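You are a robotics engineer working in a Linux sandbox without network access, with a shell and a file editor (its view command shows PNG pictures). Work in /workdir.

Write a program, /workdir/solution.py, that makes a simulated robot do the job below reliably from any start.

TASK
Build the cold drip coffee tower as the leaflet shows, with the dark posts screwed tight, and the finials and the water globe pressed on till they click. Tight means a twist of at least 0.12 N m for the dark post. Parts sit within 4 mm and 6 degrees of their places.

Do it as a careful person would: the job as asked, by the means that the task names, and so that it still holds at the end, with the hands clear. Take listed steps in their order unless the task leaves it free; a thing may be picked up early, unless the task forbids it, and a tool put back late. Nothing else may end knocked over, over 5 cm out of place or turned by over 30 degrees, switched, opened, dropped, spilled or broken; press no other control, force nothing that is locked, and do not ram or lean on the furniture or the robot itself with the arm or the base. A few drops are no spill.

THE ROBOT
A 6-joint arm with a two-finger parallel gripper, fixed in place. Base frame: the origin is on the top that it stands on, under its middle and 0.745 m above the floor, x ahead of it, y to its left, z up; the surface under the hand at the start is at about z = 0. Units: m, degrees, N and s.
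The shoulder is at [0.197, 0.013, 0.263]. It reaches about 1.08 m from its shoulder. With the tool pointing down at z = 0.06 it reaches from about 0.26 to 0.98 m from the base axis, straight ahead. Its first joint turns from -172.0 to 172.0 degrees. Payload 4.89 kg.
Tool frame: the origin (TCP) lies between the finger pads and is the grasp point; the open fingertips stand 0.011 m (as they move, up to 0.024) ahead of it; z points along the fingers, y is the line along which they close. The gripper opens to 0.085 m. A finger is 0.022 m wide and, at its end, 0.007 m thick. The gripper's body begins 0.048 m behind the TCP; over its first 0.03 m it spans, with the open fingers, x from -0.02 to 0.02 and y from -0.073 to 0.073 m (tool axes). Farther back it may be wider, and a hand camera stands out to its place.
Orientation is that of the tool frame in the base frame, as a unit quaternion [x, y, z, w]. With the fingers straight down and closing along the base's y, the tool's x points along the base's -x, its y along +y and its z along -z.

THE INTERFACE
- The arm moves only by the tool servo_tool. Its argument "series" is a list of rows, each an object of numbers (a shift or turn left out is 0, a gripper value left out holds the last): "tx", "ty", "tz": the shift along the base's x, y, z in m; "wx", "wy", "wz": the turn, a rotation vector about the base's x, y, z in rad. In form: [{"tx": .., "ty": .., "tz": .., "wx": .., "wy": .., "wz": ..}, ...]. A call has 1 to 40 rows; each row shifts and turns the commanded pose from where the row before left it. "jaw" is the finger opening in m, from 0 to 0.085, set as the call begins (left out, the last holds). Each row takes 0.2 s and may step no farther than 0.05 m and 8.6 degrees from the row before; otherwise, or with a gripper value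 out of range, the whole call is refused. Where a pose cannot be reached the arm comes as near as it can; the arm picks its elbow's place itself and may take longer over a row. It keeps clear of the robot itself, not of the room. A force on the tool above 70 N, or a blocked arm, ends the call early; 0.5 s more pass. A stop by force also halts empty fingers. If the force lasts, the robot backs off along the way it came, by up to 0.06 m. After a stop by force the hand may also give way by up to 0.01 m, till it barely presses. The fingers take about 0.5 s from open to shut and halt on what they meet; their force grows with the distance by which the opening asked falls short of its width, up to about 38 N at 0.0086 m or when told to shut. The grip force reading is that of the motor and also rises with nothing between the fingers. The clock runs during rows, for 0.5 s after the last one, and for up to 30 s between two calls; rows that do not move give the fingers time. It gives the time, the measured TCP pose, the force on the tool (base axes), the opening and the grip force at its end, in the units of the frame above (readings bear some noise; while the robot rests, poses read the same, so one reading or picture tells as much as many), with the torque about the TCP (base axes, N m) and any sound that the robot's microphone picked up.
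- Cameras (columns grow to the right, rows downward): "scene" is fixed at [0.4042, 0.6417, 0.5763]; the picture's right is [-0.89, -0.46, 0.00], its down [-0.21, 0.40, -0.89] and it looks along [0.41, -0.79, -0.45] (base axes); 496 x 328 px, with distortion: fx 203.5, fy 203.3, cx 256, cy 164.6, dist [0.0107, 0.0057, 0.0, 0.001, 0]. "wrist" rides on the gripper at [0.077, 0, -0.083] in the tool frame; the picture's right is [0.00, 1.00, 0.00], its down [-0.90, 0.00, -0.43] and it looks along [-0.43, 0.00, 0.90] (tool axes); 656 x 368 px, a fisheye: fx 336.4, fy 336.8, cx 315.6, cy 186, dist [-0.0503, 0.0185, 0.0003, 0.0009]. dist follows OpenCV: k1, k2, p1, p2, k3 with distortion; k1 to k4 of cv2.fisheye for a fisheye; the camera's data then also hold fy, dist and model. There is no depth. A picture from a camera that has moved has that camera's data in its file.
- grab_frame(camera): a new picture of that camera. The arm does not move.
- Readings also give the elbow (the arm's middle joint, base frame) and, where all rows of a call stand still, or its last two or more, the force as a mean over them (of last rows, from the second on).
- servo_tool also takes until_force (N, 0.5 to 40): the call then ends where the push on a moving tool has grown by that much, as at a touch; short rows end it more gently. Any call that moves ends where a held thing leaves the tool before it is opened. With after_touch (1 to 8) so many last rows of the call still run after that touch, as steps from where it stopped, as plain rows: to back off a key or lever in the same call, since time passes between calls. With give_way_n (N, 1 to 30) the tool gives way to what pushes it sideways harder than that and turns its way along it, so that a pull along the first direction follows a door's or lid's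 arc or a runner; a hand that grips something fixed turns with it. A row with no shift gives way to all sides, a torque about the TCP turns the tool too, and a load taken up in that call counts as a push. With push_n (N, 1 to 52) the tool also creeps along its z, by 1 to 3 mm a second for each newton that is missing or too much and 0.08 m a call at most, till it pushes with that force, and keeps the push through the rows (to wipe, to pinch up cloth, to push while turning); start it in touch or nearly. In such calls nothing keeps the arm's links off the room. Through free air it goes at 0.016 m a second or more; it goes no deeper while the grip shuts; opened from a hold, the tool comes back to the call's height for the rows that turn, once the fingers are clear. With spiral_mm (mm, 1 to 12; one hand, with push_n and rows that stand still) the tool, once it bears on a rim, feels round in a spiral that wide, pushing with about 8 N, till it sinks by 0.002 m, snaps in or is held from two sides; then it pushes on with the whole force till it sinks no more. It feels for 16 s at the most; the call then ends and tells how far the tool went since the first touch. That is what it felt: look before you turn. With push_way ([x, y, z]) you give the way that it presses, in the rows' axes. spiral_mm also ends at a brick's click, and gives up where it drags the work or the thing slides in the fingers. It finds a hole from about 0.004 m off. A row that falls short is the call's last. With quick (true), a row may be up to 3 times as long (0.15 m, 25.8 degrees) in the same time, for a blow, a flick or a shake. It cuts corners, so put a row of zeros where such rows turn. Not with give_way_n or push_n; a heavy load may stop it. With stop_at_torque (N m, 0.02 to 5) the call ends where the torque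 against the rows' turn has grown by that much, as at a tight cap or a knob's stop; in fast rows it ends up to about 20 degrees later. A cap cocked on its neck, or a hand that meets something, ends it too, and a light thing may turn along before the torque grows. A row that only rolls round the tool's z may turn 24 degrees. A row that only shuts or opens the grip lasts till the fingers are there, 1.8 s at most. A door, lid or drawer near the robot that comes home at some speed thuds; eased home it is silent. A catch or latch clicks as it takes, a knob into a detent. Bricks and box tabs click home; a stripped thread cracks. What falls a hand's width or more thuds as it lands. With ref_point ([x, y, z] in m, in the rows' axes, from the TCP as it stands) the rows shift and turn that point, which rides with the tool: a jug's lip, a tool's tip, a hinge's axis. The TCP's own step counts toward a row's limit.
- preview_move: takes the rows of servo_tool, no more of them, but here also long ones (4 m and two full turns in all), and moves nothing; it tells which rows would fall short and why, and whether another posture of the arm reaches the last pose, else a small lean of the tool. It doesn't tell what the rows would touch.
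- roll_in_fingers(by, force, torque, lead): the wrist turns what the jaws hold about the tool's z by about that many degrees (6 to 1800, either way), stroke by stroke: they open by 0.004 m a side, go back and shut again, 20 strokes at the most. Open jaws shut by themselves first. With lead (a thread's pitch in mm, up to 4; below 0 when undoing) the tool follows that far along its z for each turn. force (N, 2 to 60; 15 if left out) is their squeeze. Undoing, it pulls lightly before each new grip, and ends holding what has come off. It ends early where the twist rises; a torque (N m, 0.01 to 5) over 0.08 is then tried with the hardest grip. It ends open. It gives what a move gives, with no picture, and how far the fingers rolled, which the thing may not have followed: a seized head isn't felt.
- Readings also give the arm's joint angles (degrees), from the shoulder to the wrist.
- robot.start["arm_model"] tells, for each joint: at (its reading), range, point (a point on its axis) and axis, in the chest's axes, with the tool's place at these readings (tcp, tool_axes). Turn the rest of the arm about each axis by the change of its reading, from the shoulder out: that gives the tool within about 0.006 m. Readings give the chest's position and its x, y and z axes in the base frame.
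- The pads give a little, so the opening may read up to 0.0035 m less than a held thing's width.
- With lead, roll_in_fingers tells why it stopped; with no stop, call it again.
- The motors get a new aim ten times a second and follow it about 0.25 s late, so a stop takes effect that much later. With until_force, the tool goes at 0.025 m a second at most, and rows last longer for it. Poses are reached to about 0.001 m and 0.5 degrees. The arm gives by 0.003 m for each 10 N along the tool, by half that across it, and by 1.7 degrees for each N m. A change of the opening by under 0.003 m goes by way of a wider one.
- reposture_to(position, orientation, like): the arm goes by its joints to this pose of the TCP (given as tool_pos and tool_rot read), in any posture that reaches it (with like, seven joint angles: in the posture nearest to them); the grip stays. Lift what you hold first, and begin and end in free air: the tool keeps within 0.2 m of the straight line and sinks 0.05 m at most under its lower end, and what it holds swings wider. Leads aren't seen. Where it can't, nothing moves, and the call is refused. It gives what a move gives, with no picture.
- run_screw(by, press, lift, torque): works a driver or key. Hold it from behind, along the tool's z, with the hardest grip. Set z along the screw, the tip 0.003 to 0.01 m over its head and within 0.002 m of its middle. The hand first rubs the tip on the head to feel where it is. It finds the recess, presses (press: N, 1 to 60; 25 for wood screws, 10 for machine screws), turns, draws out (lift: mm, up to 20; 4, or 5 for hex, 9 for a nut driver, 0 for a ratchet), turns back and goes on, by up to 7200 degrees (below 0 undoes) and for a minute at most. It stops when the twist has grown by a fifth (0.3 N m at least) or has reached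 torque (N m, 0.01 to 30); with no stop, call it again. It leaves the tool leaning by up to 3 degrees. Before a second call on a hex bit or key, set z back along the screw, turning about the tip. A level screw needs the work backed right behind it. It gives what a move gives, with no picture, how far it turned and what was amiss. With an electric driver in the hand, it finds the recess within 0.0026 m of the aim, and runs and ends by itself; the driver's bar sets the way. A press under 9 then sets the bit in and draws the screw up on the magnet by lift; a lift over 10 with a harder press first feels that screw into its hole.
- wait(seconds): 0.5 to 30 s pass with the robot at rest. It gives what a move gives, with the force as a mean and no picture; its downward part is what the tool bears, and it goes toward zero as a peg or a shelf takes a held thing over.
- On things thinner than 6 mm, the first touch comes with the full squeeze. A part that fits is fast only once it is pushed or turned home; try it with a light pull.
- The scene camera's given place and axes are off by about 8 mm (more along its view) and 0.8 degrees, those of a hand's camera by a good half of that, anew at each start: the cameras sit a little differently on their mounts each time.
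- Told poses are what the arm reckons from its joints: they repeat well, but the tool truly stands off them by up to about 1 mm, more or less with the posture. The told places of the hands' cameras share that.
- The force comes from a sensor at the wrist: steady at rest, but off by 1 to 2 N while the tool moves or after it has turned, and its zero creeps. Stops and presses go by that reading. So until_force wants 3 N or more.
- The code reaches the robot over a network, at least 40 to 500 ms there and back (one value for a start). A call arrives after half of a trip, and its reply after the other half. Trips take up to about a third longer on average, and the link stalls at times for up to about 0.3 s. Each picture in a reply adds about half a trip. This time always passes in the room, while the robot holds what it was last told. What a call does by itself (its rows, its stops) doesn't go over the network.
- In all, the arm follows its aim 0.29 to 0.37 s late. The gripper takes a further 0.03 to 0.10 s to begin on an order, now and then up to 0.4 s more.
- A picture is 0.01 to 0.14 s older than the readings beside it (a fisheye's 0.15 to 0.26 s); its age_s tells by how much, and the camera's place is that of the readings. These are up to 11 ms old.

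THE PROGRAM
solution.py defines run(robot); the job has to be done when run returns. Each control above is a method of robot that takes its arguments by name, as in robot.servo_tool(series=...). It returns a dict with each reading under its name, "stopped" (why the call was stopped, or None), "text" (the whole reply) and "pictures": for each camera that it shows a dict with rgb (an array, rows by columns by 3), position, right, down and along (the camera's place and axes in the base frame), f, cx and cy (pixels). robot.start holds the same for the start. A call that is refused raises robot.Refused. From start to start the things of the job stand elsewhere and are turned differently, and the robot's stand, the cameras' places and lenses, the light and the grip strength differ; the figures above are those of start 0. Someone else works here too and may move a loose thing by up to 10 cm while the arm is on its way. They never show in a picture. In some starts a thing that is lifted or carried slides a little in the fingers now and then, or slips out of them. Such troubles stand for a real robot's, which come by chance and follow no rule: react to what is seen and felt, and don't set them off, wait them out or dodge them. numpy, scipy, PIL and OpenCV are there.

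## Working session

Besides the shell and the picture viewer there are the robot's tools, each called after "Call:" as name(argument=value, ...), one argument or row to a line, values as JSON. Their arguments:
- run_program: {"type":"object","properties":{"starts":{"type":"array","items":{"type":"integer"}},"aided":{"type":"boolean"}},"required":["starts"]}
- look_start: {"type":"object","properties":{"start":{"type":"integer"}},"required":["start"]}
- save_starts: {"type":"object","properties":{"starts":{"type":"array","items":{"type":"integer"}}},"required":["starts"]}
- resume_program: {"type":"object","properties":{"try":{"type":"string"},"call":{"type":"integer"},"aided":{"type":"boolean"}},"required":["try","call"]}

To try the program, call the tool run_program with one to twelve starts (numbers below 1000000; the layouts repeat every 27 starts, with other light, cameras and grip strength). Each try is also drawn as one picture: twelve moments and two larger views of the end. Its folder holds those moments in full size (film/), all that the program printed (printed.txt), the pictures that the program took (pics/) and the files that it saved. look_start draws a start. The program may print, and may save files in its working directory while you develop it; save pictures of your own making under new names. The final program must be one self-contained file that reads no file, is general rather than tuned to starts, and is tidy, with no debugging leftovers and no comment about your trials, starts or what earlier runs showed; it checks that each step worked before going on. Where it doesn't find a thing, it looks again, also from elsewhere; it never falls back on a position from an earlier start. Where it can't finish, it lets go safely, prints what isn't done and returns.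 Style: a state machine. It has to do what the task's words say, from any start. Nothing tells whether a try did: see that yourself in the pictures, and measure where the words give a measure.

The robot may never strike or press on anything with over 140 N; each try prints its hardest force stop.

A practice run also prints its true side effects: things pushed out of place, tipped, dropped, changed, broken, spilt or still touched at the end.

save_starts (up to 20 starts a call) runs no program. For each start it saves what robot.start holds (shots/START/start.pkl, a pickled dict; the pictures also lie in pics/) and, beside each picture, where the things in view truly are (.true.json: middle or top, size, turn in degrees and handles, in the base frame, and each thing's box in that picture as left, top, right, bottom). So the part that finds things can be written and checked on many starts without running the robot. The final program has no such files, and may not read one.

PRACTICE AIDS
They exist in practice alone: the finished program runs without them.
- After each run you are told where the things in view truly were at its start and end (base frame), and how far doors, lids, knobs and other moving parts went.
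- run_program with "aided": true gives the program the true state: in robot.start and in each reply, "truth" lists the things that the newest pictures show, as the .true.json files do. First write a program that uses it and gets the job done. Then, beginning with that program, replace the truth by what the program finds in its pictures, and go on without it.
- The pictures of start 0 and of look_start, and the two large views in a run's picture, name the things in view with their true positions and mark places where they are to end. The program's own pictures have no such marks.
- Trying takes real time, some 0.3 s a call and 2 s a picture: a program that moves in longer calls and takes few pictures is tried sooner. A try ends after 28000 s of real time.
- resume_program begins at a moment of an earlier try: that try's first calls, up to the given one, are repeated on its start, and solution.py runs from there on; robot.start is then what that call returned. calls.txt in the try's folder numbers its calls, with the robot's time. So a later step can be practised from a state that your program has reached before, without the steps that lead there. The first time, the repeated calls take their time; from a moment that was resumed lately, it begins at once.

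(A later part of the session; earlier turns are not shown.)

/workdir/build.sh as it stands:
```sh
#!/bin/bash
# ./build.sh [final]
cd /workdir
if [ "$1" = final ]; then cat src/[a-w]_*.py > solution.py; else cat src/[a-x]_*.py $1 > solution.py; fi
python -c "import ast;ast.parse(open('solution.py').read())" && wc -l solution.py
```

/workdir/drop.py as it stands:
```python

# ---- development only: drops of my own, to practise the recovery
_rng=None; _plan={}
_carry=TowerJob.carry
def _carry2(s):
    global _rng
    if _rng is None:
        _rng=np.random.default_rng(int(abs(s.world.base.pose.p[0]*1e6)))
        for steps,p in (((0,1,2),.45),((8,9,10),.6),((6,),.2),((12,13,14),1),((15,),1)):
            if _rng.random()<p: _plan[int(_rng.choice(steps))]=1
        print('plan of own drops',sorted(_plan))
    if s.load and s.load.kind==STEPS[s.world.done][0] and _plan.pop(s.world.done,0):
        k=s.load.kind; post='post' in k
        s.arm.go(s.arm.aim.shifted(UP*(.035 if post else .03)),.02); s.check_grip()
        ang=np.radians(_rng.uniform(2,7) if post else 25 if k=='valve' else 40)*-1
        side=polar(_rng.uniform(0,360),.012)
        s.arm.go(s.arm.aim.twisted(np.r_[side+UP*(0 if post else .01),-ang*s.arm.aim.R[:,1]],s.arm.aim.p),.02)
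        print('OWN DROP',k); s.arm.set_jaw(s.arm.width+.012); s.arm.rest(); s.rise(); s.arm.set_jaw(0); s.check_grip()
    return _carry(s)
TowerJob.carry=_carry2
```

```bash
cd /workdir; cat src/d_*.py | head -300
```

```text
# ---------------------------------------------------------------- keeping clear

SHOULDER = np.array([0.06, 0.0, 0.263])
UPPER_ARM, FOREARM = 0.425, 0.392
PEDESTAL = Thing('pedestal', standing(SHOULDER * [1, 1, 0]))


def attitude(yaw, tilt=0.0):
    """The tool's axes with the fingers down, then tilted forward along the yaw."""
    return turn('ZY', [yaw, -tilt]) @ np.diag([-1.0, 1.0, -1.0])


def posture(places, axes):
    """For tool poses: the centres of balls along the arm, the last joint's angle, and which are in reach."""
    wrist3 = places - 0.242 * axes[:, :, 2]
    radius = np.hypot(*(wrist3 - SHOULDER)[:, :2].T)
    swing = heading(wrist3 - SHOULDER) - np.degrees(np.arcsin(np.minimum(0.134 / radius, 1)))
    left = polar(swing + 90)
    onward = unit(np.cross(axes[:, :, 2], left))
    span = wrist3 - 0.1 * onward - 0.134 * left - SHOULDER
    length = np.linalg.norm(span, axis=1, keepdims=True)
    along = (UPPER_ARM ** 2 - FOREARM ** 2 + length ** 2) / (2 * length)
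    elbow = along * unit(span) + np.sqrt(np.maximum(UPPER_ARM ** 2 - along ** 2, 0)) * np.cross(unit(span), left)
    balls = [share * elbow + 0.138 * left for share in np.linspace(0.5, 1, 5)]
    balls += [elbow + side * left for side in (0.027, 0.08)]
    balls += [elbow + share * (span - elbow) + 0.007 * left for share in np.linspace(0.1, 1, 9)]
    balls += [span + side * left for side in (-0.013, 0.05, 0.09, 0.134)]
    balls += [span + 0.134 * left + share * onward for share in (0.05, 0.11)]
    roll = np.degrees(np.arctan2((axes[:, :, 1] * onward).sum(1), -(axes[:, :, 0] * onward).sum(1)))
    in_reach = ((length[:, 0] < 0.807) & (length[:, 0] > 0.17) & (np.abs(roll) < 168)
                & ((span * polar(swing)).sum(1) > 0.13) & (np.abs((axes[:, :, 2] * left).sum(1)) < 0.9))
    return SHOULDER + np.stack(balls, 1), roll, in_reach


ARM_RADII = np.r_[[0.07] * 7, [0.055] * 15]


def hand_balls(width):
    """Balls (x, y, z, radius) round the fingers' ends, and round the rest of the hand and its camera."""
    pad, tip = width / 2 / MM, fingertip_advance(width) / MM
    ends = [(x, pad + 3.5, tip - back, 6.5) for x in (-7, 0, 7) for back in (4, 12, 20)]
    ends += [(x, pad + 8, tip - 28, 11) for x in (-5, 5)]
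    rest = [(x, y, z, radius) for x in (-7, 7) for y, z, radius in
            ((pad + 16, tip - 48, 19), (pad / 2 + 32, tip / 2 - 67, 21), (48, -87, 25))]
    middle = [(0, 0, -72, 27), (0, 0, -110, 49), (0, 0, -155, 49), (0, 0, -200, 52), (0, 0, -260, 55),
              (85, 0, -100, 45)]
    mirror = [1, -1, 1, 1]
    return np.vstack([ends, np.multiply(ends, mirror)]) * MM, np.vstack([rest, np.multiply(rest, mirror), middle]) * MM


def thing_balls(thing):
    """Balls that together cover a thing."""
    across = np.arange(-6, 7) * 0.014
    levels = np.linspace(0.004, thing.shape.height - 0.004, 1 + int(thing.shape.height / 0.014))
    points = thing.pose(list(itertools.product(across, across, levels)))
    depths = -thing.distance(points)
    points = points[(depths > -0.002) & (depths < 0.016)]
    return np.c_[points, np.full(len(points), 0.012)]


class Body:
    """The robot, with an opening and perhaps a load (in the tool's axes), among things."""
    FAR = 0.04
    CRUISE = 0.09

    def __init__(self, things, width, load=None):
        self.things = things
        ends, rest = hand_balls(width)
        self.balls = np.vstack([ends, rest, *([thing_balls(load)] if load else [])])
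        self.ends, self.hand = len(ends), len(ends) + len(rest)

    def clearance(self, poses, touching=None, floor=0.0):
        """The room round the robot at each pose, below zero where it can't be there.

        With a list of things that are being worked at, the load isn't counted, nor are the
        fingers' ends against these things and the table.
        """
        places, axes = np.array([pose.p for pose in poses]), np.array([pose.R for pose in poses])
        links, _, in_reach = posture(places, axes)
        balls = self.balls if touching is None else self.balls[:self.hand]
        centres = np.concatenate([places[:, None] + balls[:, :3] @ axes.transpose(0, 2, 1), links], 1)
        radii = np.broadcast_to(np.r_[balls[:, 3], ARM_RADII], centres.shape[:2])
        gaps = centres[..., 2] - radii
        gaps[:, :len(balls)] -= floor
        if touching is not None:
            gaps[:, :self.ends] = self.FAR
        for thing in [PEDESTAL, *self.things]:
            near = np.linalg.norm(centres - thing.middle, axis=2) < thing.extent + radii + self.FAR
            near[:, :self.ends] &= thing not in (touching or ())
            near[:, len(balls):] &= thing is not PEDESTAL
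            if near.any():
                gaps[near] = np.minimum(gaps[near], thing.distance(centres[near]) - radii[near])
        return np.where(in_reach, np.minimum(gaps.min(1), self.FAR), -1.0)

    def column(self, foot):
        """Poses straight above this one, as far up as the robot can go."""
        poses = [foot.shifted(rise * UP) for rise in (0, 0.02, 0.04, 0.06, 0.09, 0.12, 0.15, 0.19, 0.24, 0.3)]
        room = self.clearance(poses, ())
        blocked = np.flatnonzero(room[1:] < max(min(room[0], 0), -0.5) - 0.003)
        return poses[:blocked[0] + 1] if len(blocked) else poses

    def route(self, start, goal, lowest):
        """Poses to go through: up from the start, across, and down to the goal; None if there is no way.

        It goes across above the lowest height, and where it can high enough to clear any loose part.
        """
        ups, downs = self.column(start), self.column(goal)
        poses = ups + downs + stations(start, goal)
        places = np.array([pose.p for pose in poses])
        turns = np.array([Rotation.from_matrix(pose.R).as_quat() for pose in poses])
        lengths = (np.linalg.norm(places[:, None] - places, axis=2) + 0.04
                   + 0.1 * np.arccos(np.minimum(np.abs(turns @ turns.T), 1)))
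        upright = np.zeros(lengths.shape, bool)
        upright[0, :len(ups)] = upright[len(ups):len(ups) + len(downs), len(ups)] = True
        for floor, margin in ((max(lowest, self.CRUISE), 0.02), (lowest, 0.02), (lowest, 0.008), (lowest, 0.0)):
            room = self.clearance(poses, floor=floor)
            links = np.where(np.outer(room >= margin, room >= margin) | upright, lengths, 0)
            sure = upright.copy()
            for _ in range(400):
                before = dijkstra(links, indices=0, return_predecessors=True)[1]
                path = [len(ups)]
                while path[0] > 0:
                    path.insert(0, before[path[0]])
                if path[0] < 0:
                    break
                doubtful = [leg for leg in zip(path, path[1:]) if not sure[leg]]
                if not doubtful:
                    return [poses[index] for index in path[1:]]
                a, b = max(doubtful, key=lambda leg: lengths[leg])
                if self.clearance(between(poses[a], poses[b], 0.015, 6), floor=floor).min() >= margin:
                    sure[a, b] = sure[b, a] = True
                else:
                    links[a, b] = links[b, a] = 0
        return None


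def between(start, goal, step, degrees):
    """Poses at even steps from after the start up to the goal."""
    twist = start.twist_to(goal)
    count = int(max(np.linalg.norm(twist[:3]) / step, np.degrees(np.linalg.norm(twist[3:])) / degrees)) + 1
    return [start.twisted(twist * (index + 1) / count, start.p) for index in range(count)]


def stations(start, goal, count=90):
    """Poses strewn about the way from start to goal, turned the way round that the wrist allows."""
    ends = np.array([start.p, goal.p])
    axes = np.array([start.R, goal.R])
    yaws = heading(axes[:, :, 1]) - 90
    tilts = np.degrees(np.arctan2(-axes[:, 2, 0], -axes[:, 2, 2]))
    wound = heading(ends - SHOULDER) - posture(ends, axes)[1]
    yaws = wound + wrap(yaws - wound)
    chance = np.random.default_rng(0)
    poses = []
    for share in np.linspace(0, 1, count):
        weights = np.array([1 - share, share])
        place = weights @ ends + chance.normal(0, 0.06, 3) * [1, 1, 0] + chance.uniform(0, 0.28) * UP
        poses.append(Pose(place, attitude(weights @ yaws, weights @ tilts)))
    return poses


# ---------------------------------------------------------------- the parts and their places

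@dataclass
class Part:
    """How a kind of part is gripped and where it sits (mm)."""
    width: float        # between the fingers
    low: float          # the fingertips stay so far above its foot
    band: float         # the height of the middle of what they grip
    seat: float         # the height of its foot in the tower
    entry: float        # how deep it goes onto or into its mate
    mate: str
    joint: str = 'rests'
    outer: bool = False
    shows: float = 0.3  # its outline fits at least so well from close by


PARTS = {
    'dark post': Part(22, 64, 83, 28, 7, 'studs', 'screws', outer=True),
    'carafe': Part(44, 59.5, 68, 24, 5, 'base'),
    'ring plate': Part(68, 1.8, 6, 116, 26, 'dark post'),
    'glass': Part(51, 47, 60, 118, 8, 'ring plate'),
    'filter': Part(10, 37, 42, 130, 58, 'glass'),
    'dish': Part(54, 7, 12, 181, 7, 'glass'),
    'pale post': Part(18.5, 76, 94, 126, 16, 'dark post', outer=True),
    'valve plate': Part(68, 1.8, 6, 230, 20, 'pale post'),
    'finial': Part(17.5, 2, 8, 240.5, 10, 'pale post', 'clicks', outer=True, shows=0.7),
    'valve': Part(28, 30, 34.5, 210, 30, 'valve plate', shows=0.5),
    'globe': Part(52, 65, 72, 249, 13, 'valve plate', 'clicks'),
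    'lid': Part(17.5, 18.5, 24, 322, 7, 'globe'),
}

# The leaflet's steps: a kind of part, and its pose on the base.
STEPS = [(kind, standing(polar(corner, POST_CIRCLE * part.outer) * MM + part.seat * MM * UP))
         for kind, part in PARTS.items() for corner in CORNERS[:3 if part.outer else 1]]


@dataclass
class Grasp:
    hand: Pose          # the tool in the part's axes
    width: float
    cost: float = 0.0
    skew: float = 0.0   # the closing fingers turn the part by so many degrees
    spare: float = 0.022

    @property
    def opening(self):
        return min(self.width + self.spare + abs(self.skew) * 0.7 * MM, 0.079)


def upright_grasps(kind, to_mount):
    part = PARTS[kind]

    def grasp(spot, yaw, tilt, width, cost, skew=0):
        axes = attitude(yaw + skew, tilt)
        tip = (part.low + 11 * abs(np.sin(np.radians(tilt)))) * MM
        band = max(part.band * MM, tip + 0.002)
        ahead = (band - tip) / np.cos(np.radians(tilt)) - fingertip_advance(width * MM)
        place = np.array([spot * MM, 0, band]) + ahead * axes[:, 2]
        return Grasp(Pose(place, axes), width * MM, cost + abs(tilt) / 16 + 0.05 * (tilt < 0) + abs(skew) / 10, skew)

    if 'plate' in kind:
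        found = [grasp(9, 0, 0, part.width, 0), grasp(9, 180, 0, part.width, 0.3)]
        if not to_mount:
            found += [grasp(spot, yaw, tilt, 26, 0.5 + spot / 100) for spot in (44, 54, 62)
                      for yaw in (0, 180) for tilt in range(-42, 43, 6)]
            found += [grasp(58, yaw, tilt, 26, 1, skew) for skew in (-24, -12, 12, 24)
                      for yaw in (0, 180) for tilt in (-36, -30, -24, 24, 30, 36)]
    else:
        most = 0 if to_mount and part.joint == 'screws' else 16 if kind == 'valve' and to_mount else 24
        found = [grasp(0, 0, tilt, part.width, 0) for tilt in range(-most, most + 1, 8)]
    return found


def lying_grasps(thing, purpose):
    """The hand comes aslant, so that the fingertips clear both what the part lies on and its foot."""
    part, down, post = PARTS[thing.kind], -thing.pose.R[2], 'post' in thing.kind
    if purpose == 'mount' and thing.kind in ('dark post', 'filter'):
        return
    least, most = {'mount': (-46, 46), 'stand': (-80, 48), 'lay': (-135, 135)}[purpose]
    ways = itertools.product(range(-66, 37, 6), (1, -1), (0, -10, 10, -20, 20) if purpose == 'lay' else (0,),
                             (0, 15, 30, 45) if post and purpose != 'mount' else (0,), (1.2, 3.5)[:1 + post])
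    for tilt, side, roll, lower, gap in ways:
        slant, spare = tilt + side * thing.pose.lean, 8 if purpose == 'lay' else 14
        axes, middle = turn('z', roll) @ attitude(90 - 90 * side, slant), (part.band - lower) * UP
        tip = middle + 6 * axes[:, 2]
        tip[2] = max(tip[2], part.low - lower - 12 * (thing.kind == 'filter') + 11 * abs(axes[2, 0]))
        corner = np.abs(down @ axes[:, :2]) @ [11, (part.width + spare) / 2 + 7]
        tip -= down * max((tip - middle) @ down + corner + gap - part.width / 2, 0)
        if least < slant < most and (roll == 0 or abs(tilt) < 20 and (tip - middle) @ axes[:, 2] > 1):
            place = tip * MM - fingertip_advance(part.width * MM) * axes[:, 2]
            cost = abs(slant) / 25 * (purpose != 'lay') + (tilt / 70) ** 2 + abs(roll) / 20 + lower / 50
            yield Grasp(Pose(place, axes), part.width * MM, cost, spare=spare * MM)


def grasps(thing, purpose):
    """The ways to hold a part in order to 'mount' it, or to 'stand' or 'lay' it elsewhere; the best first."""
    found = lying_grasps(thing, purpose) if thing.lying else upright_grasps(thing.kind, purpose == 'mount')
    return sorted(found, key=lambda grasp: grasp.cost)


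@dataclass
class Stand:
    """A pose of the tool at a part, and how good it is."""
    tool: Pose
    merit: float


def best_stand(part, grasp, body, rise, touching=()):
    """The best turn of a grasp round a part, with room to come and go from that far above; or None."""
    turns = [0] if part.lying else np.arange(0, 360, part.shape.symmetry or 10)
    tools = [part.pose @ standing((0, 0, 0), angle) @ grasp.hand for angle in turns]
    room = body.clearance(tools + [tool.shifted(rise * UP) for tool in tools], touching).reshape(2, -1).min(0)
    roll = posture(np.array([tool.p for tool in tools]), np.array([tool.R for tool in tools]))[1]
    merits = np.where(room >= 0, 80 * np.minimum(room, 0.007) + 15 * np.minimum(room, 0.03) - 0.4 * np.abs(roll) / 180, -np.inf)
    return Stand(tools[merits.argmax()], merits.max()) if room.max() >= 0 else None


def hover_height(kind):
    """How far above its grasp the open hand is clear of a part, and sees it well."""
    return max(SHAPES[kind].height - PARTS[kind].low * MM + 0.022, 0.05)


@dataclass
class Transfer:
    """A part, how to grip it, and the spot where it is to be put down (None: in the tower)."""
    thing: Thing
    grasp: Grasp
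    merit: float
    spot: Pose = None


class World:
    """What is known of the table: the base and the steps done on it, loose parts, and other things."""
    LOOK_GAP = 0.022
    ABSENT = 0.25

    def __init__(self):
        self.leaflet = None
```

```bash
cd /workdir; cat src/d_*.py | tail -n +301
```

```text
        self.base = None
        self.done = 0
        self.loose = []
        self.unsure = []
        self.others = []
        self.ground = None
        self.clutter = None
        self.first_clutter = None

    def seat(self, step):
        kind, pose = STEPS[step]
        return Thing(kind, self.base.pose @ pose)

    def tower(self, steps=None):
        if self.base is None:
            return []
        built = [self.seat(step) for step in range(self.done if steps is None else steps)]
        built = [thing.at(thing.pose.shifted(-THREAD_DEPTH * UP)) if thing.kind == 'dark post' else thing
                 for thing in built]
        return [self.base, Thing('studs', self.base.pose), *built]

    def things(self, but=None):
        return [thing for thing in self.tower() + self.loose + self.others if thing is not but]

    def things_at(self, step, but):
        """The things that will be about when that step is due."""
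        later = {kind for kind, _ in STEPS[step:]}
        return (self.tower(step) + self.others
                + [thing for thing in self.loose if thing.kind in later and thing is not but])

    def follow_tower(self, views, spread=2):
        """Corrects the base's pose by the tower's solid parts; returns whether they showed there."""
        tower = self.tower()
        found = fit([thing for thing in tower if not thing.shape.clear], views,
                    freedoms(x=spread, y=spread, rz=spread), tower + self.loose, self.base.pose.p)
        if found.score > 0.35:
            self.base.pose = found.motion @ self.base.pose
        return found.score > 0.35

    def find_seat(self, view, held):
        """The pose of the seat that is due, by the parts it lies on; None if the tower isn't there."""
        self.loose.append(held)
        shown = self.follow_tower([view])
        self.loose.remove(held)
        seat, things = self.seat(self.done), self.tower() + [held]
        mates = [thing for thing in things if thing.kind == PARTS[seat.kind].mate]
        mates = [mate for mate in mates if mate.distance(seat.pose.p) < 0.003] or mates
        twists = freedoms(x=0.7, y=0.7, **({'rz': 0.7} if len(mates) > 1 or mates[0].shape.symmetry else {}))
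        return fit(mates, [view], twists, things, seat.pose.p).motion @ seat.pose if shown else None

    def find_tower(self, chart):
        """Looks for the tower all over the table, at every turn; returns whether it showed."""
        base = max(chart.upright('base', 1, []), key=lambda thing: thing.score, default=None)
        if base is None or base.score < 0.55:
            return False
        trials = []
        for yaw in range(0, 360 if self.done else 120, 8):
            self.base = base.at(standing(base.pose.p, yaw))
            tower = self.tower()
            marks = [thing for thing in tower if thing.kind in ('studs', 'dark post', 'pale post', 'finial')]
            found = fit(marks, chart.views, freedoms(x=0.5, y=0.5, rz=2), tower, base.pose.p)
            trials.append((found.score, found.motion @ self.base.pose))
        score, self.base.pose = max(trials, key=lambda trial: trial[0])
        return score > 0.3

    def gone(self, view, held=()):
        """The loose parts that should show well in a view but don't."""
        things = self.things() + list(held)
        near = [thing for thing in self.loose if np.linalg.norm(thing.middle - view.camera.p) < 0.45]
        fits = [(thing, locate(thing, [view], things, 2)) for thing in near]
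        return [thing for thing, found in fits if found.score < self.ABSENT
                and found.points > 0.6 * len(thing.shape.contour(thing.pose.local(view.camera.p))[0])]

    def top_shows(self, views):
        """Whether the part that was mounted last is seen in its seat."""
        tower = self.tower()
        solid = [thing for thing in tower if not thing.shape.clear]
        found = fit(tower[-1:], views, freedoms(x=1, y=1, z=1), solid)
        return found.score > self.ABSENT

    def update(self, views, load, site):
        """Finds the tower, the parts still needed and whatever else is about; returns the kinds not found.

        With the site of a mishap, parts may also have tumbled, and those found anew count as unsure.
        """
        chart = Chart(views)
        if not self.follow_tower(views, 3) and not self.find_tower(chart):
            return ['base']
        if self.done and not load and not self.top_shows(views):
            self.done -= 1
        known, before = self.tower() + [self.leaflet], self.things()
        wanted = [kind for kind, _ in STEPS[self.done:]] + ['rack', 'block']
        if load:
            wanted.remove(load.kind)
        found, fresh = [], []
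        for thing in self.loose + self.others:
            if thing.kind in wanted and thing not in self.unsure:
                again = locate(thing, views, before, 2)
                if again.score > self.ABSENT + 0.08 or not again.points:
                    found.append(thing.at(again.motion @ thing.pose))
                    wanted.remove(thing.kind)
        large = [kind for kind in wanted if SHAPES[kind].symmetry or kind == 'block']
        for kinds in (large, [kind for kind in wanted if kind not in large]):
            for thing in chart.choose(kinds, known + found + fresh, site, self.first_clutter):
                fresh.append(thing)
                wanted.remove(thing.kind)
        self.ground, self.clutter = chart.ground(known + found + fresh)
        self.loose = [thing for thing in found + fresh if thing.kind in PARTS]
        self.others = [self.leaflet, self.clutter] + [thing for thing in found + fresh if thing.kind not in PARTS]
        if site is None:
            self.first_clutter = self.clutter
        else:
            self.unsure = [thing for thing in fresh if thing.kind in MARKS]
        return wanted

    def close_up_poses(self, site, body, lowest):
        """Up to four poses, far apart, from which the camera has a clear view of a site."""
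        axes = [attitude(yaw, tilt) for yaw in range(0, 360, 30) for tilt in (-15, 0, 12)]
        poses = [Pose(site - R @ CAMERA_MOUNT((0, 0, back)), R) for R in axes for back in (0.24, 0.31)]
        eyes = np.array([pose(CAMERA_MOUNT.p) for pose in poses])
        sights = site + (eyes - site)[:, None] * np.linspace(0.2, 1, 30)[:, None]
        hidden = support(sights, self.tower() + [self.leaflet]).min(1) < 0.01
        merits = np.where(body.clearance(poses, floor=lowest) > 0.015, -0.1 * hidden, -np.inf)
        merits -= np.linalg.norm(eyes - site, axis=1)
        apart, chosen = np.full(len(poses), 0.15), []
        while len(chosen) < 4 and np.isfinite(merits.max()):
            best = np.argmax(merits + 2 * apart)
            chosen.append(poses[best])
            apart = np.minimum(apart, np.linalg.norm(eyes - eyes[best], axis=1))
            merits[apart < 0.04] = -np.inf
        return sorted(chosen, key=lambda pose: wrap(pose.yaw - heading(pose.p - SHOULDER)))

    def pick_stand(self, thing, grasp, things):
        return best_stand(thing, grasp, Body(things, grasp.opening), hover_height(thing.kind))

    def seat_stand(self, step, grasp, things):
        seat = self.seat(step)
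        part = PARTS[seat.kind]
        mates = [thing for thing in things if thing.distance(thing_balls(seat)[:, :3]).min() < 0.006]
        rise = max(part.entry * MM + self.LOOK_GAP, hover_height(seat.kind))
        return best_stand(seat, grasp, Body(things, grasp.width + 0.012), rise, mates)

    def mounting(self, thing, step, things):
        """The best way to take a part from where it is to its seat, or None."""
        best = None
        for grasp in grasps(thing, 'mount'):
            if best and best.merit > 2 - grasp.cost:
                break
            pick = self.pick_stand(thing, grasp, things)
            place = pick and self.seat_stand(step, grasp, things)
            if place and (best is None or pick.merit + place.merit - grasp.cost > best.merit):
                best = Transfer(thing, grasp, pick.merit + place.merit - grasp.cost)
        return best

    def free_spots(self, thing, lying=False):
        """Poses on the table where a part would have room, upright or on its side, the handiest first."""
        cells = np.array(list(itertools.product(np.arange(0.24, 0.9, 0.015), np.arange(-0.5, 0.45, 0.015), [0])))
        cells = cells[(np.abs(np.linalg.norm(cells - PEDESTAL.pose.p, axis=1) - 0.6) < 0.26)
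                      & (Chart.at(self.ground, cells) > 0.025)]
        lean = 0 if not lying else thing.pose.lean if thing.lying and 'post' not in thing.kind else 90
        balls = np.array([(x, y, z, radius) for x, y, radius, bottom, top in thing.shape.hull
                          for z in np.linspace(bottom, top, 3 if lying else 1)])
        spots = []
        for yaw in range(0, 360, 45) if lying else range(0, thing.shape.symmetry or 1, 20):
            rest = leaning((0, 0, 0), yaw, lean)
            rest = rest.shifted(-lying * rest(thing.shape.edges[:, :3])[:, 2].min() * UP)
            points = cells[:, None] + rest(balls[:, :3]) * [1, 1, 0] + 0.008 * UP
            room = np.min([other.distance(points) for other in self.things(thing)], axis=0)
            room = (np.minimum(room, Chart.at(self.ground, points) + 0.01) - balls[:, 3]).min(1)
            way = np.linalg.norm(cells - thing.pose.p, axis=1) + np.linalg.norm(cells - self.base.pose.p, axis=1)
            spots += [(length - 12 * min(gap, 0.05), rest.shifted(cell))
                      for length, gap, cell in zip(way, room, cells) if gap > 0.025]
        chosen = []
        for _, pose in sorted(spots, key=lambda spot: spot[0]):
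            if all(np.linalg.norm(pose.p - other.p) > 0.04 or abs(pose.yaw - other.yaw) > 25 for other in chosen):
                chosen.append(pose)
                yield pose

    def picks(self, thing, purpose, things, most=None):
        """The ways to take a part up, the best first."""
        stands = [(self.pick_stand(thing, grasp, things), grasp) for grasp in grasps(thing, purpose)[:most]]
        ways = [Transfer(thing, grasp, stand.merit - grasp.cost) for stand, grasp in stands if stand]
        return sorted(ways, key=lambda way: -way.merit)

    def shifting(self, thing, step):
        """A way to move a part now to a spot from which it can be mounted in its turn, or None.

        A lying part is laid where it is handier if it can't be stood up at once; so is the valve,
        which hardly stands on its tip.
        """
        now, then = self.things(thing), self.things_at(step, thing)
        purposes = ['stand'] if not thing.lying else ['lay', 'stand'] if thing.kind == 'valve' else ['stand', 'lay']
        for purpose in purposes:
            picks, best = self.picks(thing, purpose, now)[:5], None
            for spot in itertools.islice(self.free_spots(thing, purpose == 'lay'), 50 if picks else 0):
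                there = thing.at(spot)
                later = self.mounting(there, step, then)
                if purpose == 'lay' and not later and thing.kind != 'valve':
                    later = next(iter(self.picks(there, 'stand', now, 8)), None)
                for pick in picks if later else ():
                    put = self.pick_stand(there, pick.grasp, now)
                    if put and (best is None or pick.merit + put.merit + later.merit > best.merit + 0.15):
                        best = Transfer(thing, pick.grasp, pick.merit + put.merit + later.merit, spot)
            if best:
                return best
        return None

    def parking(self, held, grasp):
        """A spot where a held part can be put down, if possible one to mount it from; or None."""
        things = self.things()
        for lying in (False, True)[:1 + (held.kind in MARKS)]:
            spots = [spot for spot in itertools.islice(self.free_spots(held, lying), 30)
                     if self.pick_stand(held.at(spot), grasp, things)]
            handy = (spot for spot in spots if self.mounting(held.at(spot), self.done, things))
            if spots:
                return next(handy, spots[0])
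        return None

    def next_transfer(self):
        """First fetches parts that couldn't be mounted from where they are; else does the step that is due.

        If its part can't be mounted as it is, that part or one that is in its way is shifted.
        """
        last_steps = {kind: step for step, (kind, _) in enumerate(STEPS) if step >= self.done}
        due = STEPS[self.done][0]
        for thing in self.loose:
            step = last_steps[thing.kind]
            then = [other for other in self.things_at(step, thing) if other.kind != thing.kind or other not in self.loose]
            if thing.kind != due and not self.mounting(thing, step, then):
                shift = self.shifting(thing, step)
                if shift:
                    return shift
        ready = [thing for thing in self.loose if thing.kind == due]
        ways = [self.mounting(thing, self.done, self.things(thing)) for thing in ready]
        if any(ways):
            return max(filter(None, ways), key=lambda way: way.merit - np.linalg.norm(way.thing.pose.p))
        in_the_way = [other for other in self.loose if other.kind != due
                      and any(other.distance(thing_balls(thing)[:, :3]).min() < 0.05 for thing in ready)]
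        shifts = (self.shifting(thing, last_steps[thing.kind]) for thing in ready + in_the_way)
        return next(filter(None, shifts), None)
```

```bash
cd /workdir; cat src/f_*.py src/x_*.py
```

```text
# ---------------------------------------------------------------- the job

class State(Enum):
    SURVEY = auto()
    CALIBRATE = auto()
    CHART = auto()
    INSPECT = auto()
    CHOOSE = auto()
    APPROACH = auto()
    GRASP = auto()
    CARRY = auto()
    PARK = auto()
    SET_DOWN = auto()
    AIM = auto()
    INSERT = auto()
    SCREW = auto()
    RELEASE = auto()
    CHECK = auto()
    RECOVER = auto()
    LEAVE = auto()
    DONE = auto()


def survey_poses(attempt):
    """Poses along the table, which runs aslant in front of the robot; each attempt has others."""
    across, height, yaw, tilt = [(0.39, 0.37, -135, -10), (0.3, 0.37, -45, -15), (0.5, 0.33, -100, -10)][attempt % 3]
    return [Pose(polar(-45, along) + polar(45, across) + height * UP, attitude(yaw, tilt))
            for along in (0.14, 0.29, 0.44, 0.59, 0.74)]


def calibration_poses(base):
    return [Pose(base.pose.p - polar(yaw, back) + height * UP, attitude(yaw, tilt)) for yaw, tilt, height, back in
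            ((-160, 0, 0.2, 0), (-115, 22, 0.2, 0.06), (-70, 0, 0.17, -0.01), (10, 0, 0.29, 0.02), (70, 0, 0.19, 0))]


class TowerJob:
    """The state machine: each state is a method that returns the next state."""
    MOST_SETBACKS = 40
    MOST_LOOKS = 5
    TIGHT = 0.2
    # The sideways offsets at which a part is tried on its seat, with a fresh aim before each round.
    ROUNDS = [[np.zeros(3), *polar(np.arange(first, 360, step), radius * MM)]
              for radius, first, step in ((1.0, 30, 60), (1.7, 0, 40), (2.6, 15, 30))]

    def __init__(self, robot):
        self.robot = robot
        self.arm = Arm(robot)
        self.world = World()
        self.lowest = 0.3
        self.views = []
        self.site = None
        self.inspected = []
        self.looks_in_vain = 0
        self.setbacks = 0
        self.transfer = None
        self.stand = None
        self.load = None
        self.round = 0
        self.may_doubt = True

    def run(self):
        state = State.SURVEY
        while state is not State.DONE:
            try:
                state = getattr(self, state.name.lower())()
            except (Setback, self.robot.Refused) as trouble:
                print(f'{state.name}: {trouble}')
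                self.setbacks += 1
                if getattr(trouble, 'thing', None):
                    self.site = trouble.thing.middle * [1, 1, 0]
                    self.world.unsure.append(trouble.thing)
                state = State.DONE if state is State.LEAVE else State.RECOVER
        if self.world.done < len(STEPS):
            print('Not done:', ', '.join(kind for kind, _ in STEPS[self.world.done:]))
        else:
            print('The tower is built.')

    # ---- helpers

    @property
    def part(self):
        return PARTS[self.transfer.thing.kind]

    @property
    def hopeless(self):
        return self.setbacks > self.MOST_SETBACKS or self.looks_in_vain > self.MOST_LOOKS

    @property
    def grip(self):
        return Grasp(self.load.pose.inverse(), self.transfer.grasp.width)

    def held(self, tool):
        return self.load.at(tool @ self.load.pose)

    def body(self):
        return Body(self.world.things(), self.arm.width, self.load)

    def travel(self, goal):
        route = self.body().route(self.arm.aim, goal, self.lowest)
        if route is None:
            raise Setback('there is no clear way')
        for pose in route:
            try:
                self.arm.go(pose, 0.03 if self.load else 0.04)
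            finally:
                self.check_grip()

    def rise(self):
        self.arm.go(self.body().column(self.arm.aim)[:5][-1])

    def check_grip(self):
        if self.load and self.arm.width < self.transfer.grasp.width - 0.005:
            lost, self.load = self.held(self.arm.pose), None
            raise Setback(f'the {lost.kind} is not in the fingers', lost)

    def check_table(self, view):
        """Calls for a survey, once for each step, where a loose part has left its place."""
        gone = self.world.gone(view, [self.held(view.tool)] if self.load else []) if self.may_doubt else []
        if gone:
            self.may_doubt = False
            raise Setback(f'the {gone[0].kind} is no longer where it was', gone[0])

    def sight(self, thing, view):
        """Corrects a loose part's pose by a view from close by, and returns that correction."""
        near, far = (locate(thing, [view], self.world.things(), spread) for spread in (2.5, 8))
        found = far if far.score > near.score + 0.15 else near
        if found.score < (PARTS[thing.kind].shows if self.may_doubt else Part.shows):
            self.may_doubt = False
            raise Setback(f'the {thing.kind} is not seen as it was', thing)
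        thing.pose = found.motion @ thing.pose
        return found.motion

    def look_from(self, poses):
        """A view from each pose, or from above it where things are in the way."""
        views = []
        for pose in poses:
            column = [pose.shifted(rise * UP) for rise in (0, 0.03, 0.06, 0.1)]
            clear = np.flatnonzero(self.body().clearance(column, floor=self.lowest) > 0.015)
            if len(clear):
                self.travel(column[clear[0]])
                views.append(self.arm.look())
                if self.load:
                    views[-1].mask(thing_balls(self.held(views[-1].tool))[:, :3])
        return views

    def worth_a_look(self, site):
        return len(self.inspected) < 3 and all(np.linalg.norm(site - seen) > 0.06 for seen in self.inspected)

    def not_found(self, what):
        self.looks_in_vain += 1
        print(f'Not found: {what}')
        return State.RECOVER

    # ---- states

    def survey(self):
        """Takes pictures all along the table."""
        if not self.load and self.arm.width < 0.08:
            self.arm.set_jaw(0.085)
        posts_about = any('post' in kind for kind, _ in STEPS[self.world.done:])
        self.lowest = max(self.lowest, 0.15 if posts_about else Body.CRUISE)
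        self.views, self.inspected = self.look_from(survey_poses(self.looks_in_vain)), []
        return State.CHART if self.world.leaflet else State.CALIBRATE

    def calibrate(self):
        """Measures the camera's mount, and the base with its studs, from close by."""
        chart = Chart(self.views)
        leaflet = chart.leaflet()
        base = max(chart.upright('base', 1, []), key=lambda thing: thing.score, default=None)
        if leaflet is None or base is None or base.score < 0.5:
            return self.not_found('the base and the leaflet')
        self.world.others, self.lowest = [leaflet], 0.13
        close = self.look_from(calibration_poses(base))
        self.arm.mount = measure_mount(self.views + close, base)
        for view in self.views + close:
            view.correct(self.arm.mount)
        if not self.world.find_tower(Chart(self.views + close)):
            return self.not_found('the studs of the base')
        self.world.leaflet = Chart(self.views).leaflet() or leaflet
        return State.CHART

    def chart(self):
        """Finds everything in the pictures; what is unsure or missing is looked at closely, or from elsewhere."""
        missing = self.world.update(self.views, self.load, self.site)
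        self.world.unsure = [thing for thing in self.world.unsure if self.worth_a_look(thing.middle)]
        if self.world.unsure:
            self.site = self.world.unsure[0].middle
        if self.world.unsure or missing and self.site is not None and self.worth_a_look(self.site):
            return State.INSPECT
        if 'base' in missing or missing and self.looks_in_vain < 2:
            return self.not_found(', '.join(missing))
        if self.site is None:
            self.site = self.world.base.middle
        self.lowest = 0.0
        return State.CARRY if self.load else State.CHOOSE

    def inspect(self):
        """Adds pictures of one site from close by."""
        self.inspected.append(self.site)
        self.views += self.look_from(self.world.close_up_poses(self.site, self.body(), self.lowest))
        return State.CHART

    def choose(self):
        """Settles which part is moved next, and how."""
        if self.world.done == len(STEPS) or self.hopeless:
            return State.LEAVE
        if self.looks_in_vain > 2:
            self.world.clutter.height = 0.035
        self.transfer = self.world.next_transfer()
        if self.transfer is None:
            return self.not_found(f'the {STEPS[self.world.done][0]}, or a way to grip it')
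        self.looks_in_vain = self.round = 0
        self.setbacks += self.transfer.spot is not None
        return State.APPROACH

    def approach(self):
        """Brings the open hand above the part, and measures its place from there."""
        thing, grasp = self.transfer.thing, self.transfer.grasp
        self.stand = self.world.pick_stand(thing, grasp, self.world.things(thing)).tool
        self.arm.set_jaw(grasp.opening)
        self.travel(self.stand.shifted(hover_height(thing.kind) * UP))
        view = self.arm.look()
        motion = self.sight(thing, view)
        self.check_table(view)
        if np.linalg.norm(motion(self.stand.p) - self.stand.p) > 0.008:
            return State.CHOOSE
        self.stand = motion @ self.stand
        return State.GRASP

    def grasp(self):
        """Closes the fingers on the part, and measures how it sits in them."""
        thing, grasp = self.transfer.thing, self.transfer.grasp
        self.arm.go(self.stand.shifted((hover_height(thing.kind) - 0.012) * UP))
        if self.arm.feel(self.stand, 6, 0.005) > 0.002:
            raise Setback(f'the fingers met something on their way to the {thing.kind}', thing)
        self.arm.set_jaw(0)
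        view = self.arm.look()
        pivot = view.tool((0, 0, fingertip_advance(grasp.width)))
        spread = 2 if grasp.skew else 1
        turning = {'rz': spread} if thing.shape.symmetry or thing.lying else {}
        leaning_over = {'ry': 0.6} if 'post' in thing.kind else {}
        twists = freedoms(turn('z', view.tool.yaw), x=spread, y=spread, **turning, **leaning_over)
        guesses = [thing.at(thing.pose.twisted(np.r_[0, 0, 0, 0, 0, np.radians(angle)], pivot))
                   for angle in np.linspace(0, grasp.skew, 1 + abs(grasp.skew) // 6)]
        found, guess = max(((fit([guess], [view], twists, self.world.things(thing), pivot), guess)
                            for guess in guesses), key=lambda trial: trial[0].score)
        if abs(self.arm.width - grasp.width) > 0.004 or found.score < World.ABSENT:
            self.arm.set_jaw(grasp.opening)
            raise Setback(f'the fingers did not close on the {thing.kind} as they should', thing)
        self.load = thing.at(view.tool.inverse() @ found.motion @ guess.pose)
        self.world.loose.remove(thing)
        self.arm.sounds.clear()
        return State.CARRY

    def carry(self):
        """Takes the part to a little above its seat, or above its spot on the table."""
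        things = self.world.things()
        if self.transfer.spot:
            stand, gap = self.world.pick_stand(self.load.at(self.transfer.spot), self.grip, things), 0
        else:
            stand, gap = self.world.seat_stand(self.world.done, self.grip, things), self.part.entry * MM
        if stand is None:
            print(f'There is no room to put the {self.load.kind} where it was to go')
            self.setbacks += 1
            return State.RECOVER if self.hopeless else State.PARK
        self.stand = stand.tool
        self.travel(self.stand.shifted((gap + World.LOOK_GAP) * UP))
        return State.SET_DOWN if self.transfer.spot else State.AIM

    def park(self):
        """Finds a spot on the table for the held part, to grip it anew from there."""
        spot = self.world.parking(self.held(self.arm.pose), self.grip)
        if spot is None:
            raise Setback(f'there is no room for the {self.load.kind} on the table')
        self.transfer.spot = spot
        return State.CARRY

    def set_down(self):
        """Lowers the part till it bears on the table."""
        view = self.arm.look()
        self.check_table(view)
        spot = self.transfer.spot = self.stand @ self.load.pose
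        self.load = follow_load(self.load, view, self.round > 0)
        self.stand = spot @ self.load.pose.inverse()
        self.arm.go(self.stand.shifted(World.LOOK_GAP * UP))
        if self.arm.feel(self.stand.shifted(-0.005 * UP), 4) > 0.02:
            raise Setback(f'something is in the way of the {self.load.kind}')
        self.check_grip()
        return State.RELEASE

    def aim(self):
        """Measures both the part and its seat in one picture."""
        view = self.arm.look()
        self.check_grip()
        self.load = follow_load(self.load, view, self.round > 0)
        seat = self.world.find_seat(view, self.held(view.tool))
        if seat is None:
            raise Setback('the tower is not where it was')
        yaw, symmetry = self.held(view.tool).pose.yaw, self.load.shape.symmetry
        spare = wrap(yaw - seat.yaw, symmetry) if symmetry else 0
        self.stand = standing(seat.p, yaw - spare) @ self.load.pose.inverse()
        return State.INSERT

    def insert(self):
        """Tries the part gently on its seat and round it, till it goes down all the way or clicks."""
        entry, clicks = self.part.entry * MM, self.part.joint == 'clicks'
        for offset in self.ROUNDS[self.round]:
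            home = self.stand.shifted(offset)
            self.arm.settle(home.shifted((entry + 0.003) * UP))
            short = self.arm.feel(home.shifted(-0.005 * UP), 5) - 0.005
            if -0.003 < short < entry - 0.0025 and (short > 0.0015 or clicks):
                short = self.arm.feel(home.shifted(-0.012 * UP), 18 if clicks else 10) - 0.012
            self.check_grip()
            if 'snap' in self.arm.sounds if clicks else abs(short) < 0.003:
                return State.SCREW if self.part.joint == 'screws' else State.RELEASE
            self.arm.go(home.shifted((entry + 0.003) * UP), 0.01)
            if short < 0:
                break
        self.arm.go(self.stand.shifted((entry + World.LOOK_GAP) * UP), 0.01)
        self.round += 1
        if self.round < len(self.ROUNDS):
            return State.AIM
        print(f'The {self.load.kind} does not go in')
        self.setbacks += 3
        return State.PARK

    def screw(self):
        """Turns the post till it is tight; one that jams early is undone and set on anew."""
        load, self.load, turned = self.load, None, 0
        for _ in range(3):
            tight, rolled = self.arm.screw(1800, self.TIGHT)
            turned += rolled
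            if tight and turned > 540:
                return State.RELEASE
            if tight:
                self.arm.screw(-turned - 360, 2 * self.TIGHT)
                break
        self.arm.set_jaw(0)
        self.load = load
        raise Setback('the post does not get tight as it should')

    def release(self):
        """Opens the fingers a little, and draws them off upward."""
        thing = self.transfer.thing
        if self.load:
            thing.pose, self.load = self.held(self.arm.pose).pose, None
            self.arm.set_jaw(self.arm.width + (0.006 if thing.kind == 'filter' else 0.012))
        if self.transfer.spot:
            thing.pose = self.transfer.spot.shifted((thing.pose.p - self.transfer.spot.p) * [1, 1, 0])
            self.world.loose.append(thing)
        else:
            self.world.done += 1
            self.may_doubt = True
        self.arm.go(self.arm.aim.shifted(0.02 * UP), 0.008)
        self.arm.go(self.arm.aim.shifted((hover_height(thing.kind) - 0.02) * UP), 0.02)
        return State.CHECK

    def check(self):
        """Looks whether the part has stayed where it was put."""
        thing, view = self.transfer.thing, self.arm.look()
        if self.transfer.spot:
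            self.sight(thing, view)
        elif not (self.world.follow_tower([view]) and self.world.top_shows([view])):
            raise Setback(f'the {thing.kind} is not seen in its seat', self.world.seat(self.world.done - 1))
        self.check_table(view)
        return State.CHOOSE

    def recover(self):
        """Backs off upward, to look afresh or else to give up with an empty hand."""
        if self.setbacks > self.MOST_SETBACKS + 5:
            return State.LEAVE
        self.check_grip()
        self.rise()
        if not self.hopeless:
            return State.SURVEY
        return State.PARK if self.load else State.LEAVE

    def leave(self):
        """Takes the hand clear; what it still holds is first lowered onto whatever is below."""
        if self.load:
            self.arm.feel(self.arm.aim.shifted(-self.held(self.arm.aim).pose.p[2] * UP), 4, 0.005)
            self.arm.set_jaw(self.arm.width + 0.012)
            self.load = None
        self.rise()
        return State.DONE


def run(robot):
    TowerJob(robot).run()


# ================= development only
import pickle, time, traceback
_NAMES={'tower base':'base','coffee carafe':'carafe','wide ring plate':'ring plate','grounds glass':'glass','ceramic filter':'filter','drip dish':'dish','drip valve':'valve','globe lid':'lid','brass finial':'finial','water globe':'globe'}
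_D=dict(n=0,state='',calls=0,truth=None,job=None,quiet=False,time=0)
_print=print
def print(*a):
    t=' '.join(map(str,a)); open('log.txt','a').write(t+'\n')
    if not t.startswith((' ','==')): _print(t)
def _r(a,k=1): return '['+' '.join('%.*f'%(k,x) for x in np.ravel(a))+']'
class _Robot:
    def __init__(s,r): s.r=r; s.start=r.start; s.Refused=r.Refused
    def __getattr__(s,name):
        def call(**k):
            rep=getattr(s.r,name)(**k); _D['calls']+=1
            if name=='grab_frame': _D['truth']=rep.get('truth'); _D['pic']=rep['pictures'][k['camera']]
            else:
                _D['time']=rep['time']
                if rep.get('heard') or name=='roll_in_fingers' or (rep['stopped'] and 'force on the tool ch' not in rep['stopped']): print('   !',name,rep.get('heard'),rep['stopped'],rep.get('fingers rolled',''),rep['force'],rep['width'])
                _D['rep']=rep
            return rep
        return call
_look=Arm.look
def _look2(s):
    v=_look(s); _D['n']+=1; j=_D['job']; v.n=_D['n']
    pic=dict(_D['pic']); pic['rgb']=None
    pickle.dump(dict(pic=pic,width=s.width,mount=(s.mount.p,s.mount.R),truth=_D['truth'],state=_D['state'],done=j.world.done,calls=_D['calls'],
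      things=[(t.kind,t.pose.p,t.pose.R) for t in j.world.things() if t.kind!='clutter'],load=j.load and (j.load.kind,j.load.pose.p,j.load.pose.R),
      target=j.transfer and (j.transfer.thing.kind,j.transfer.thing.pose.p,j.transfer.thing.pose.R),png=cv2.imencode('.png',v.rgb)[1]),open('v%03d.pkl'%_D['n'],'wb'))
    return v
Arm.look=_look2
_fit=fit
def fit(things,views,twists,others=(),pivot=None):
    f=_fit(things,views,twists,others,pivot)
    if not _D['quiet'] and (_D['state'] not in ('CHART','CALIBRATE') or things[0].kind=='base' and len(things)>1):
        t=things[-1]; p=t.middle if pivot is None else pivot; ax=turn('z',heading(views[0].tool.R[:,1])-90)
        rv=np.degrees(Rotation.from_matrix(f.motion.R).as_rotvec())
        tr=[x for x in _D['truth'] or [] if _NAMES.get(x['name'],x['name'])==things[0].kind and 'plate' not in things[0].kind]; e=''
        if tr:
            m=f.motion(things[0].middle); d=min((m-x['centre'] for x in tr),key=np.linalg.norm)
            if np.linalg.norm(d)<.02: e='err'+_r(d*1000)
        print('    fit v%d %s x%d dof%d score %.2f n%d d%s r%s %s'%(views[0].n,things[0].kind,len(things),len(twists),f.score,f.points,_r((f.motion(p)-p)@ax*1000),_r(rv@ax),e))
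    return f
_gone=World.gone
def _gone2(s,view,held=()):
    _D['quiet']=True; r=_gone(s,view,held); _D['quiet']=False; return r
World.gone=_gone2
_follow=follow_load
def follow_load(load,view,doubtful):
    _D['quiet']=True; r=_follow(load,view,doubtful); _D['quiet']=False
    a,b=(t.at(view.tool@t.pose) for t in (load,r)); e=''
    tr=[x for x in _D['truth'] or [] if _NAMES.get(x['name'],x['name'])==load.kind]
    if tr:
        x=min(tr,key=lambda x:np.linalg.norm(b.middle-x['centre'])); e='err'+_r((b.middle-x['centre'])*1000)+' size'+_r(x['size'],3)
    d=np.linalg.norm(r.pose.p-load.pose.p)
    print('    %s v%d match %.2f -> %.2f'%('SLID' if d>1e-4 else 'held',view.n,view.match(a),view.match(b)),_r((r.pose.p-load.pose.p)*1000),'lean %.1f'%(a.pose.inverse()@b.pose).lean,e)
    return r
_feel=Arm.feel
def _feel2(s,goal,force,step=0.002):
    e0=s.pose.p-goal.p; r=_feel(s,goal,force,step); print('    feel',force,'from',_r(e0*1000),'to',_r((s.pose.p-goal.p)*1000),'F',_D['rep']['force'],'w',s.width); return r
Arm.feel=_feel2
def _dump(o):
    if isinstance(o,(list,tuple)): return [_dump(a) for a in o]
    if type(o).__name__ in('Pose','Thing','Leaflet','World','Transfer','Grasp','Stand','Clutter'): return {'#':type(o).__name__,**{k:_dump(v) for k,v in o.__dict__.items()}}
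    if isinstance(o,np.ndarray) and o.size>1000: return {'#':'img','png':cv2.imencode('.png',np.uint8(np.clip(o*1000,0,255)))[1]}
    return o
def _undump(o):
    if isinstance(o,list): return [_undump(a) for a in o]
    if isinstance(o,dict) and o.get('#')=='img': return cv2.imdecode(o['png'],0)/1000
    if isinstance(o,dict) and '#' in o:
        c=globals()[o['#']]; r=c.__new__(c); r.__dict__.update({k:_undump(v) for k,v in o.items() if k!='#'}); return r
    return o
_SNAP=None
def _snap(s,name):
    d={k:_dump(v) for k,v in s.__dict__.items() if k not in('robot','arm','views')}
    pickle.dump((name,d,_dump(s.arm.mount),_dump(s.arm.aim),_D['calls'],_D['n']),open('s%04d_%s.pkl'%(_D['calls'],name),'wb'))
def _restore(j):
    import base64,zlib
    name,d,m,a,_D['calls'],_D['n']=pickle.loads(zlib.decompress(base64.b64decode(_SNAP)))
    j.__dict__.update({k:_undump(v) for k,v in d.items()}); j.arm.mount=_undump(m); j.arm.aim=_undump(a)
    if j.world.clutter: j.world.others[1]=j.world.clutter
    if j.transfer:
        for t in j.world.loose:
            if t.kind==j.transfer.thing.kind and np.allclose(t.pose.p,j.transfer.thing.pose.p): j.transfer.thing=t
    real=TowerJob.survey
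    def first(s): TowerJob.survey=real; return State[name]
    TowerJob.survey=first
def _wrap(name):
    f=getattr(TowerJob,name.lower())
    def g(s):
        _D['state']=name; _D['job']=s; t=s.transfer
        if name=='APPROACH': print('== step',s.world.done,t.thing.kind,_r(t.thing.pose.p,3),'tilt %.0f skew %.0f'%(np.degrees(np.arctan2(-t.grasp.hand.R[2,0],-t.grasp.hand.R[2,2])),t.grasp.skew),'spot '+_r(t.spot.p,3)+' lean %.0f'%t.spot.lean if t.spot else '','LYING %.0f'%t.thing.pose.lean if t.thing.lying else '','call',_D['calls'],'t',_D['time'])
        elif name in('SURVEY','RECOVER','LEAVE','AIM','INSPECT'): print('  ',name,'call',_D['calls'],'t',_D['time'])
        if name in('INSPECT','CHOOSE','AIM','SURVEY','CARRY','RECOVER','INSERT','APPROACH'): _snap(s,name)
        r=f(s)
        if name=='CHART': print('   found',len(s.world.loose),'of',len(STEPS)-s.world.done,[(t.kind,round(float(t.score),2)) for t in s.world.loose+s.world.others[2:] if t.score<.92],[(t.kind,_r(t.middle,3),round(float(t.pose.lean)),round(float(t.pose.yaw)),round(float(t.score),2)) for t in s.world.loose if t.lying or t.score!=1 and s.inspected],'mount',_r(s.arm.mount.p*1000))
        if name=='GRASP': print('    gripped',s.arm.width,_D['rep']['finger_force'],'load',_r(s.load.pose.p*1000))
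        return r
    setattr(TowerJob,name.lower(),g)
for _s in State:
    if _s is not State.DONE: _wrap(_s.name)
def run(robot):
    t=time.time()
    try:
        j=TowerJob(_Robot(robot))
        if _SNAP: _restore(j)
        j.run()
    except Exception: print(traceback.format_exc())
    print('real time %.0f cpu %.0f calls %d'%(time.time()-t,time.process_time(),_D['calls']))
```

```bash
cd /workdir; ./build.sh drop.py; cat sm.py; ls runs | tail -20
```

```text
1973 solution.py
import sys,glob,re,os
for d in sorted(glob.glob('runs/%s*'%sys.argv[1]),key=lambda d:int(re.findall(r'start(\d+)',d)[0])):
    f=d+'/log.txt' if os.path.exists(d+'/log.txt') else d+'/printed.txt'
    L=open(f).read().split('\n'); print('#####',d); cur='';pecks=0;out=[];low=[]
    def flush():
        global pecks
        if pecks>1: out.append('%s:%d pecks'%(cur,pecks))
        pecks=0
    for l in L:
        if l.startswith('== step'):
            flush(); m=re.match(r'== step (\d+) ([a-z ]+) \[',l); cur=m[1]+' '+m[2]
            if 'spot' in l: out.append('shift '+m[2]+(' skew' if 'skew 0' not in l else ''))
        elif l.startswith('    feel 5'): pecks+=1
        elif 'SLID' in l: out.append('\n  '+cur+' '+l.strip()[:120])
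        elif l.startswith('   !'):
            if 'snap' in l and 'force on the tool ch' in l or 'roll_in' in l and ('None None 10' in l or 'torque asked' in l): continue
            out.append('\n  '+cur+' '+l.strip()[:130])
        elif l.startswith('   found'): out.append(l.strip()[:200].replace('np.float32',''))
        elif l and not l.startswith((' ','==')): flush(); out.append('\n  '+cur+' >> '+l[:160])
        elif l.startswith('  File') : out.append('\n'+l)
        m=re.match(r'    fit v(\d+) ([a-z ]+) x\d+ dof\d score (\S+) n(\d+)',l)
        if m and float(m[3])<.45 and int(m[4])>0 and m[2]!='studs': low.append('v%s %s %s'%(m[1],m[2],m[3]))
    print(' | '.join(out)); 
    if low: print('  low:',', '.join(dict.fromkeys(low)))
017_start8
017_start9
018_start1
019_start1
019_start5
020_start0
020_start11
020_start8
021_start10
021_start12
021_start13
021_start14
021_start15
021_start16
021_start2
021_start3
021_start4
021_start6
021_start7
021_start9
```

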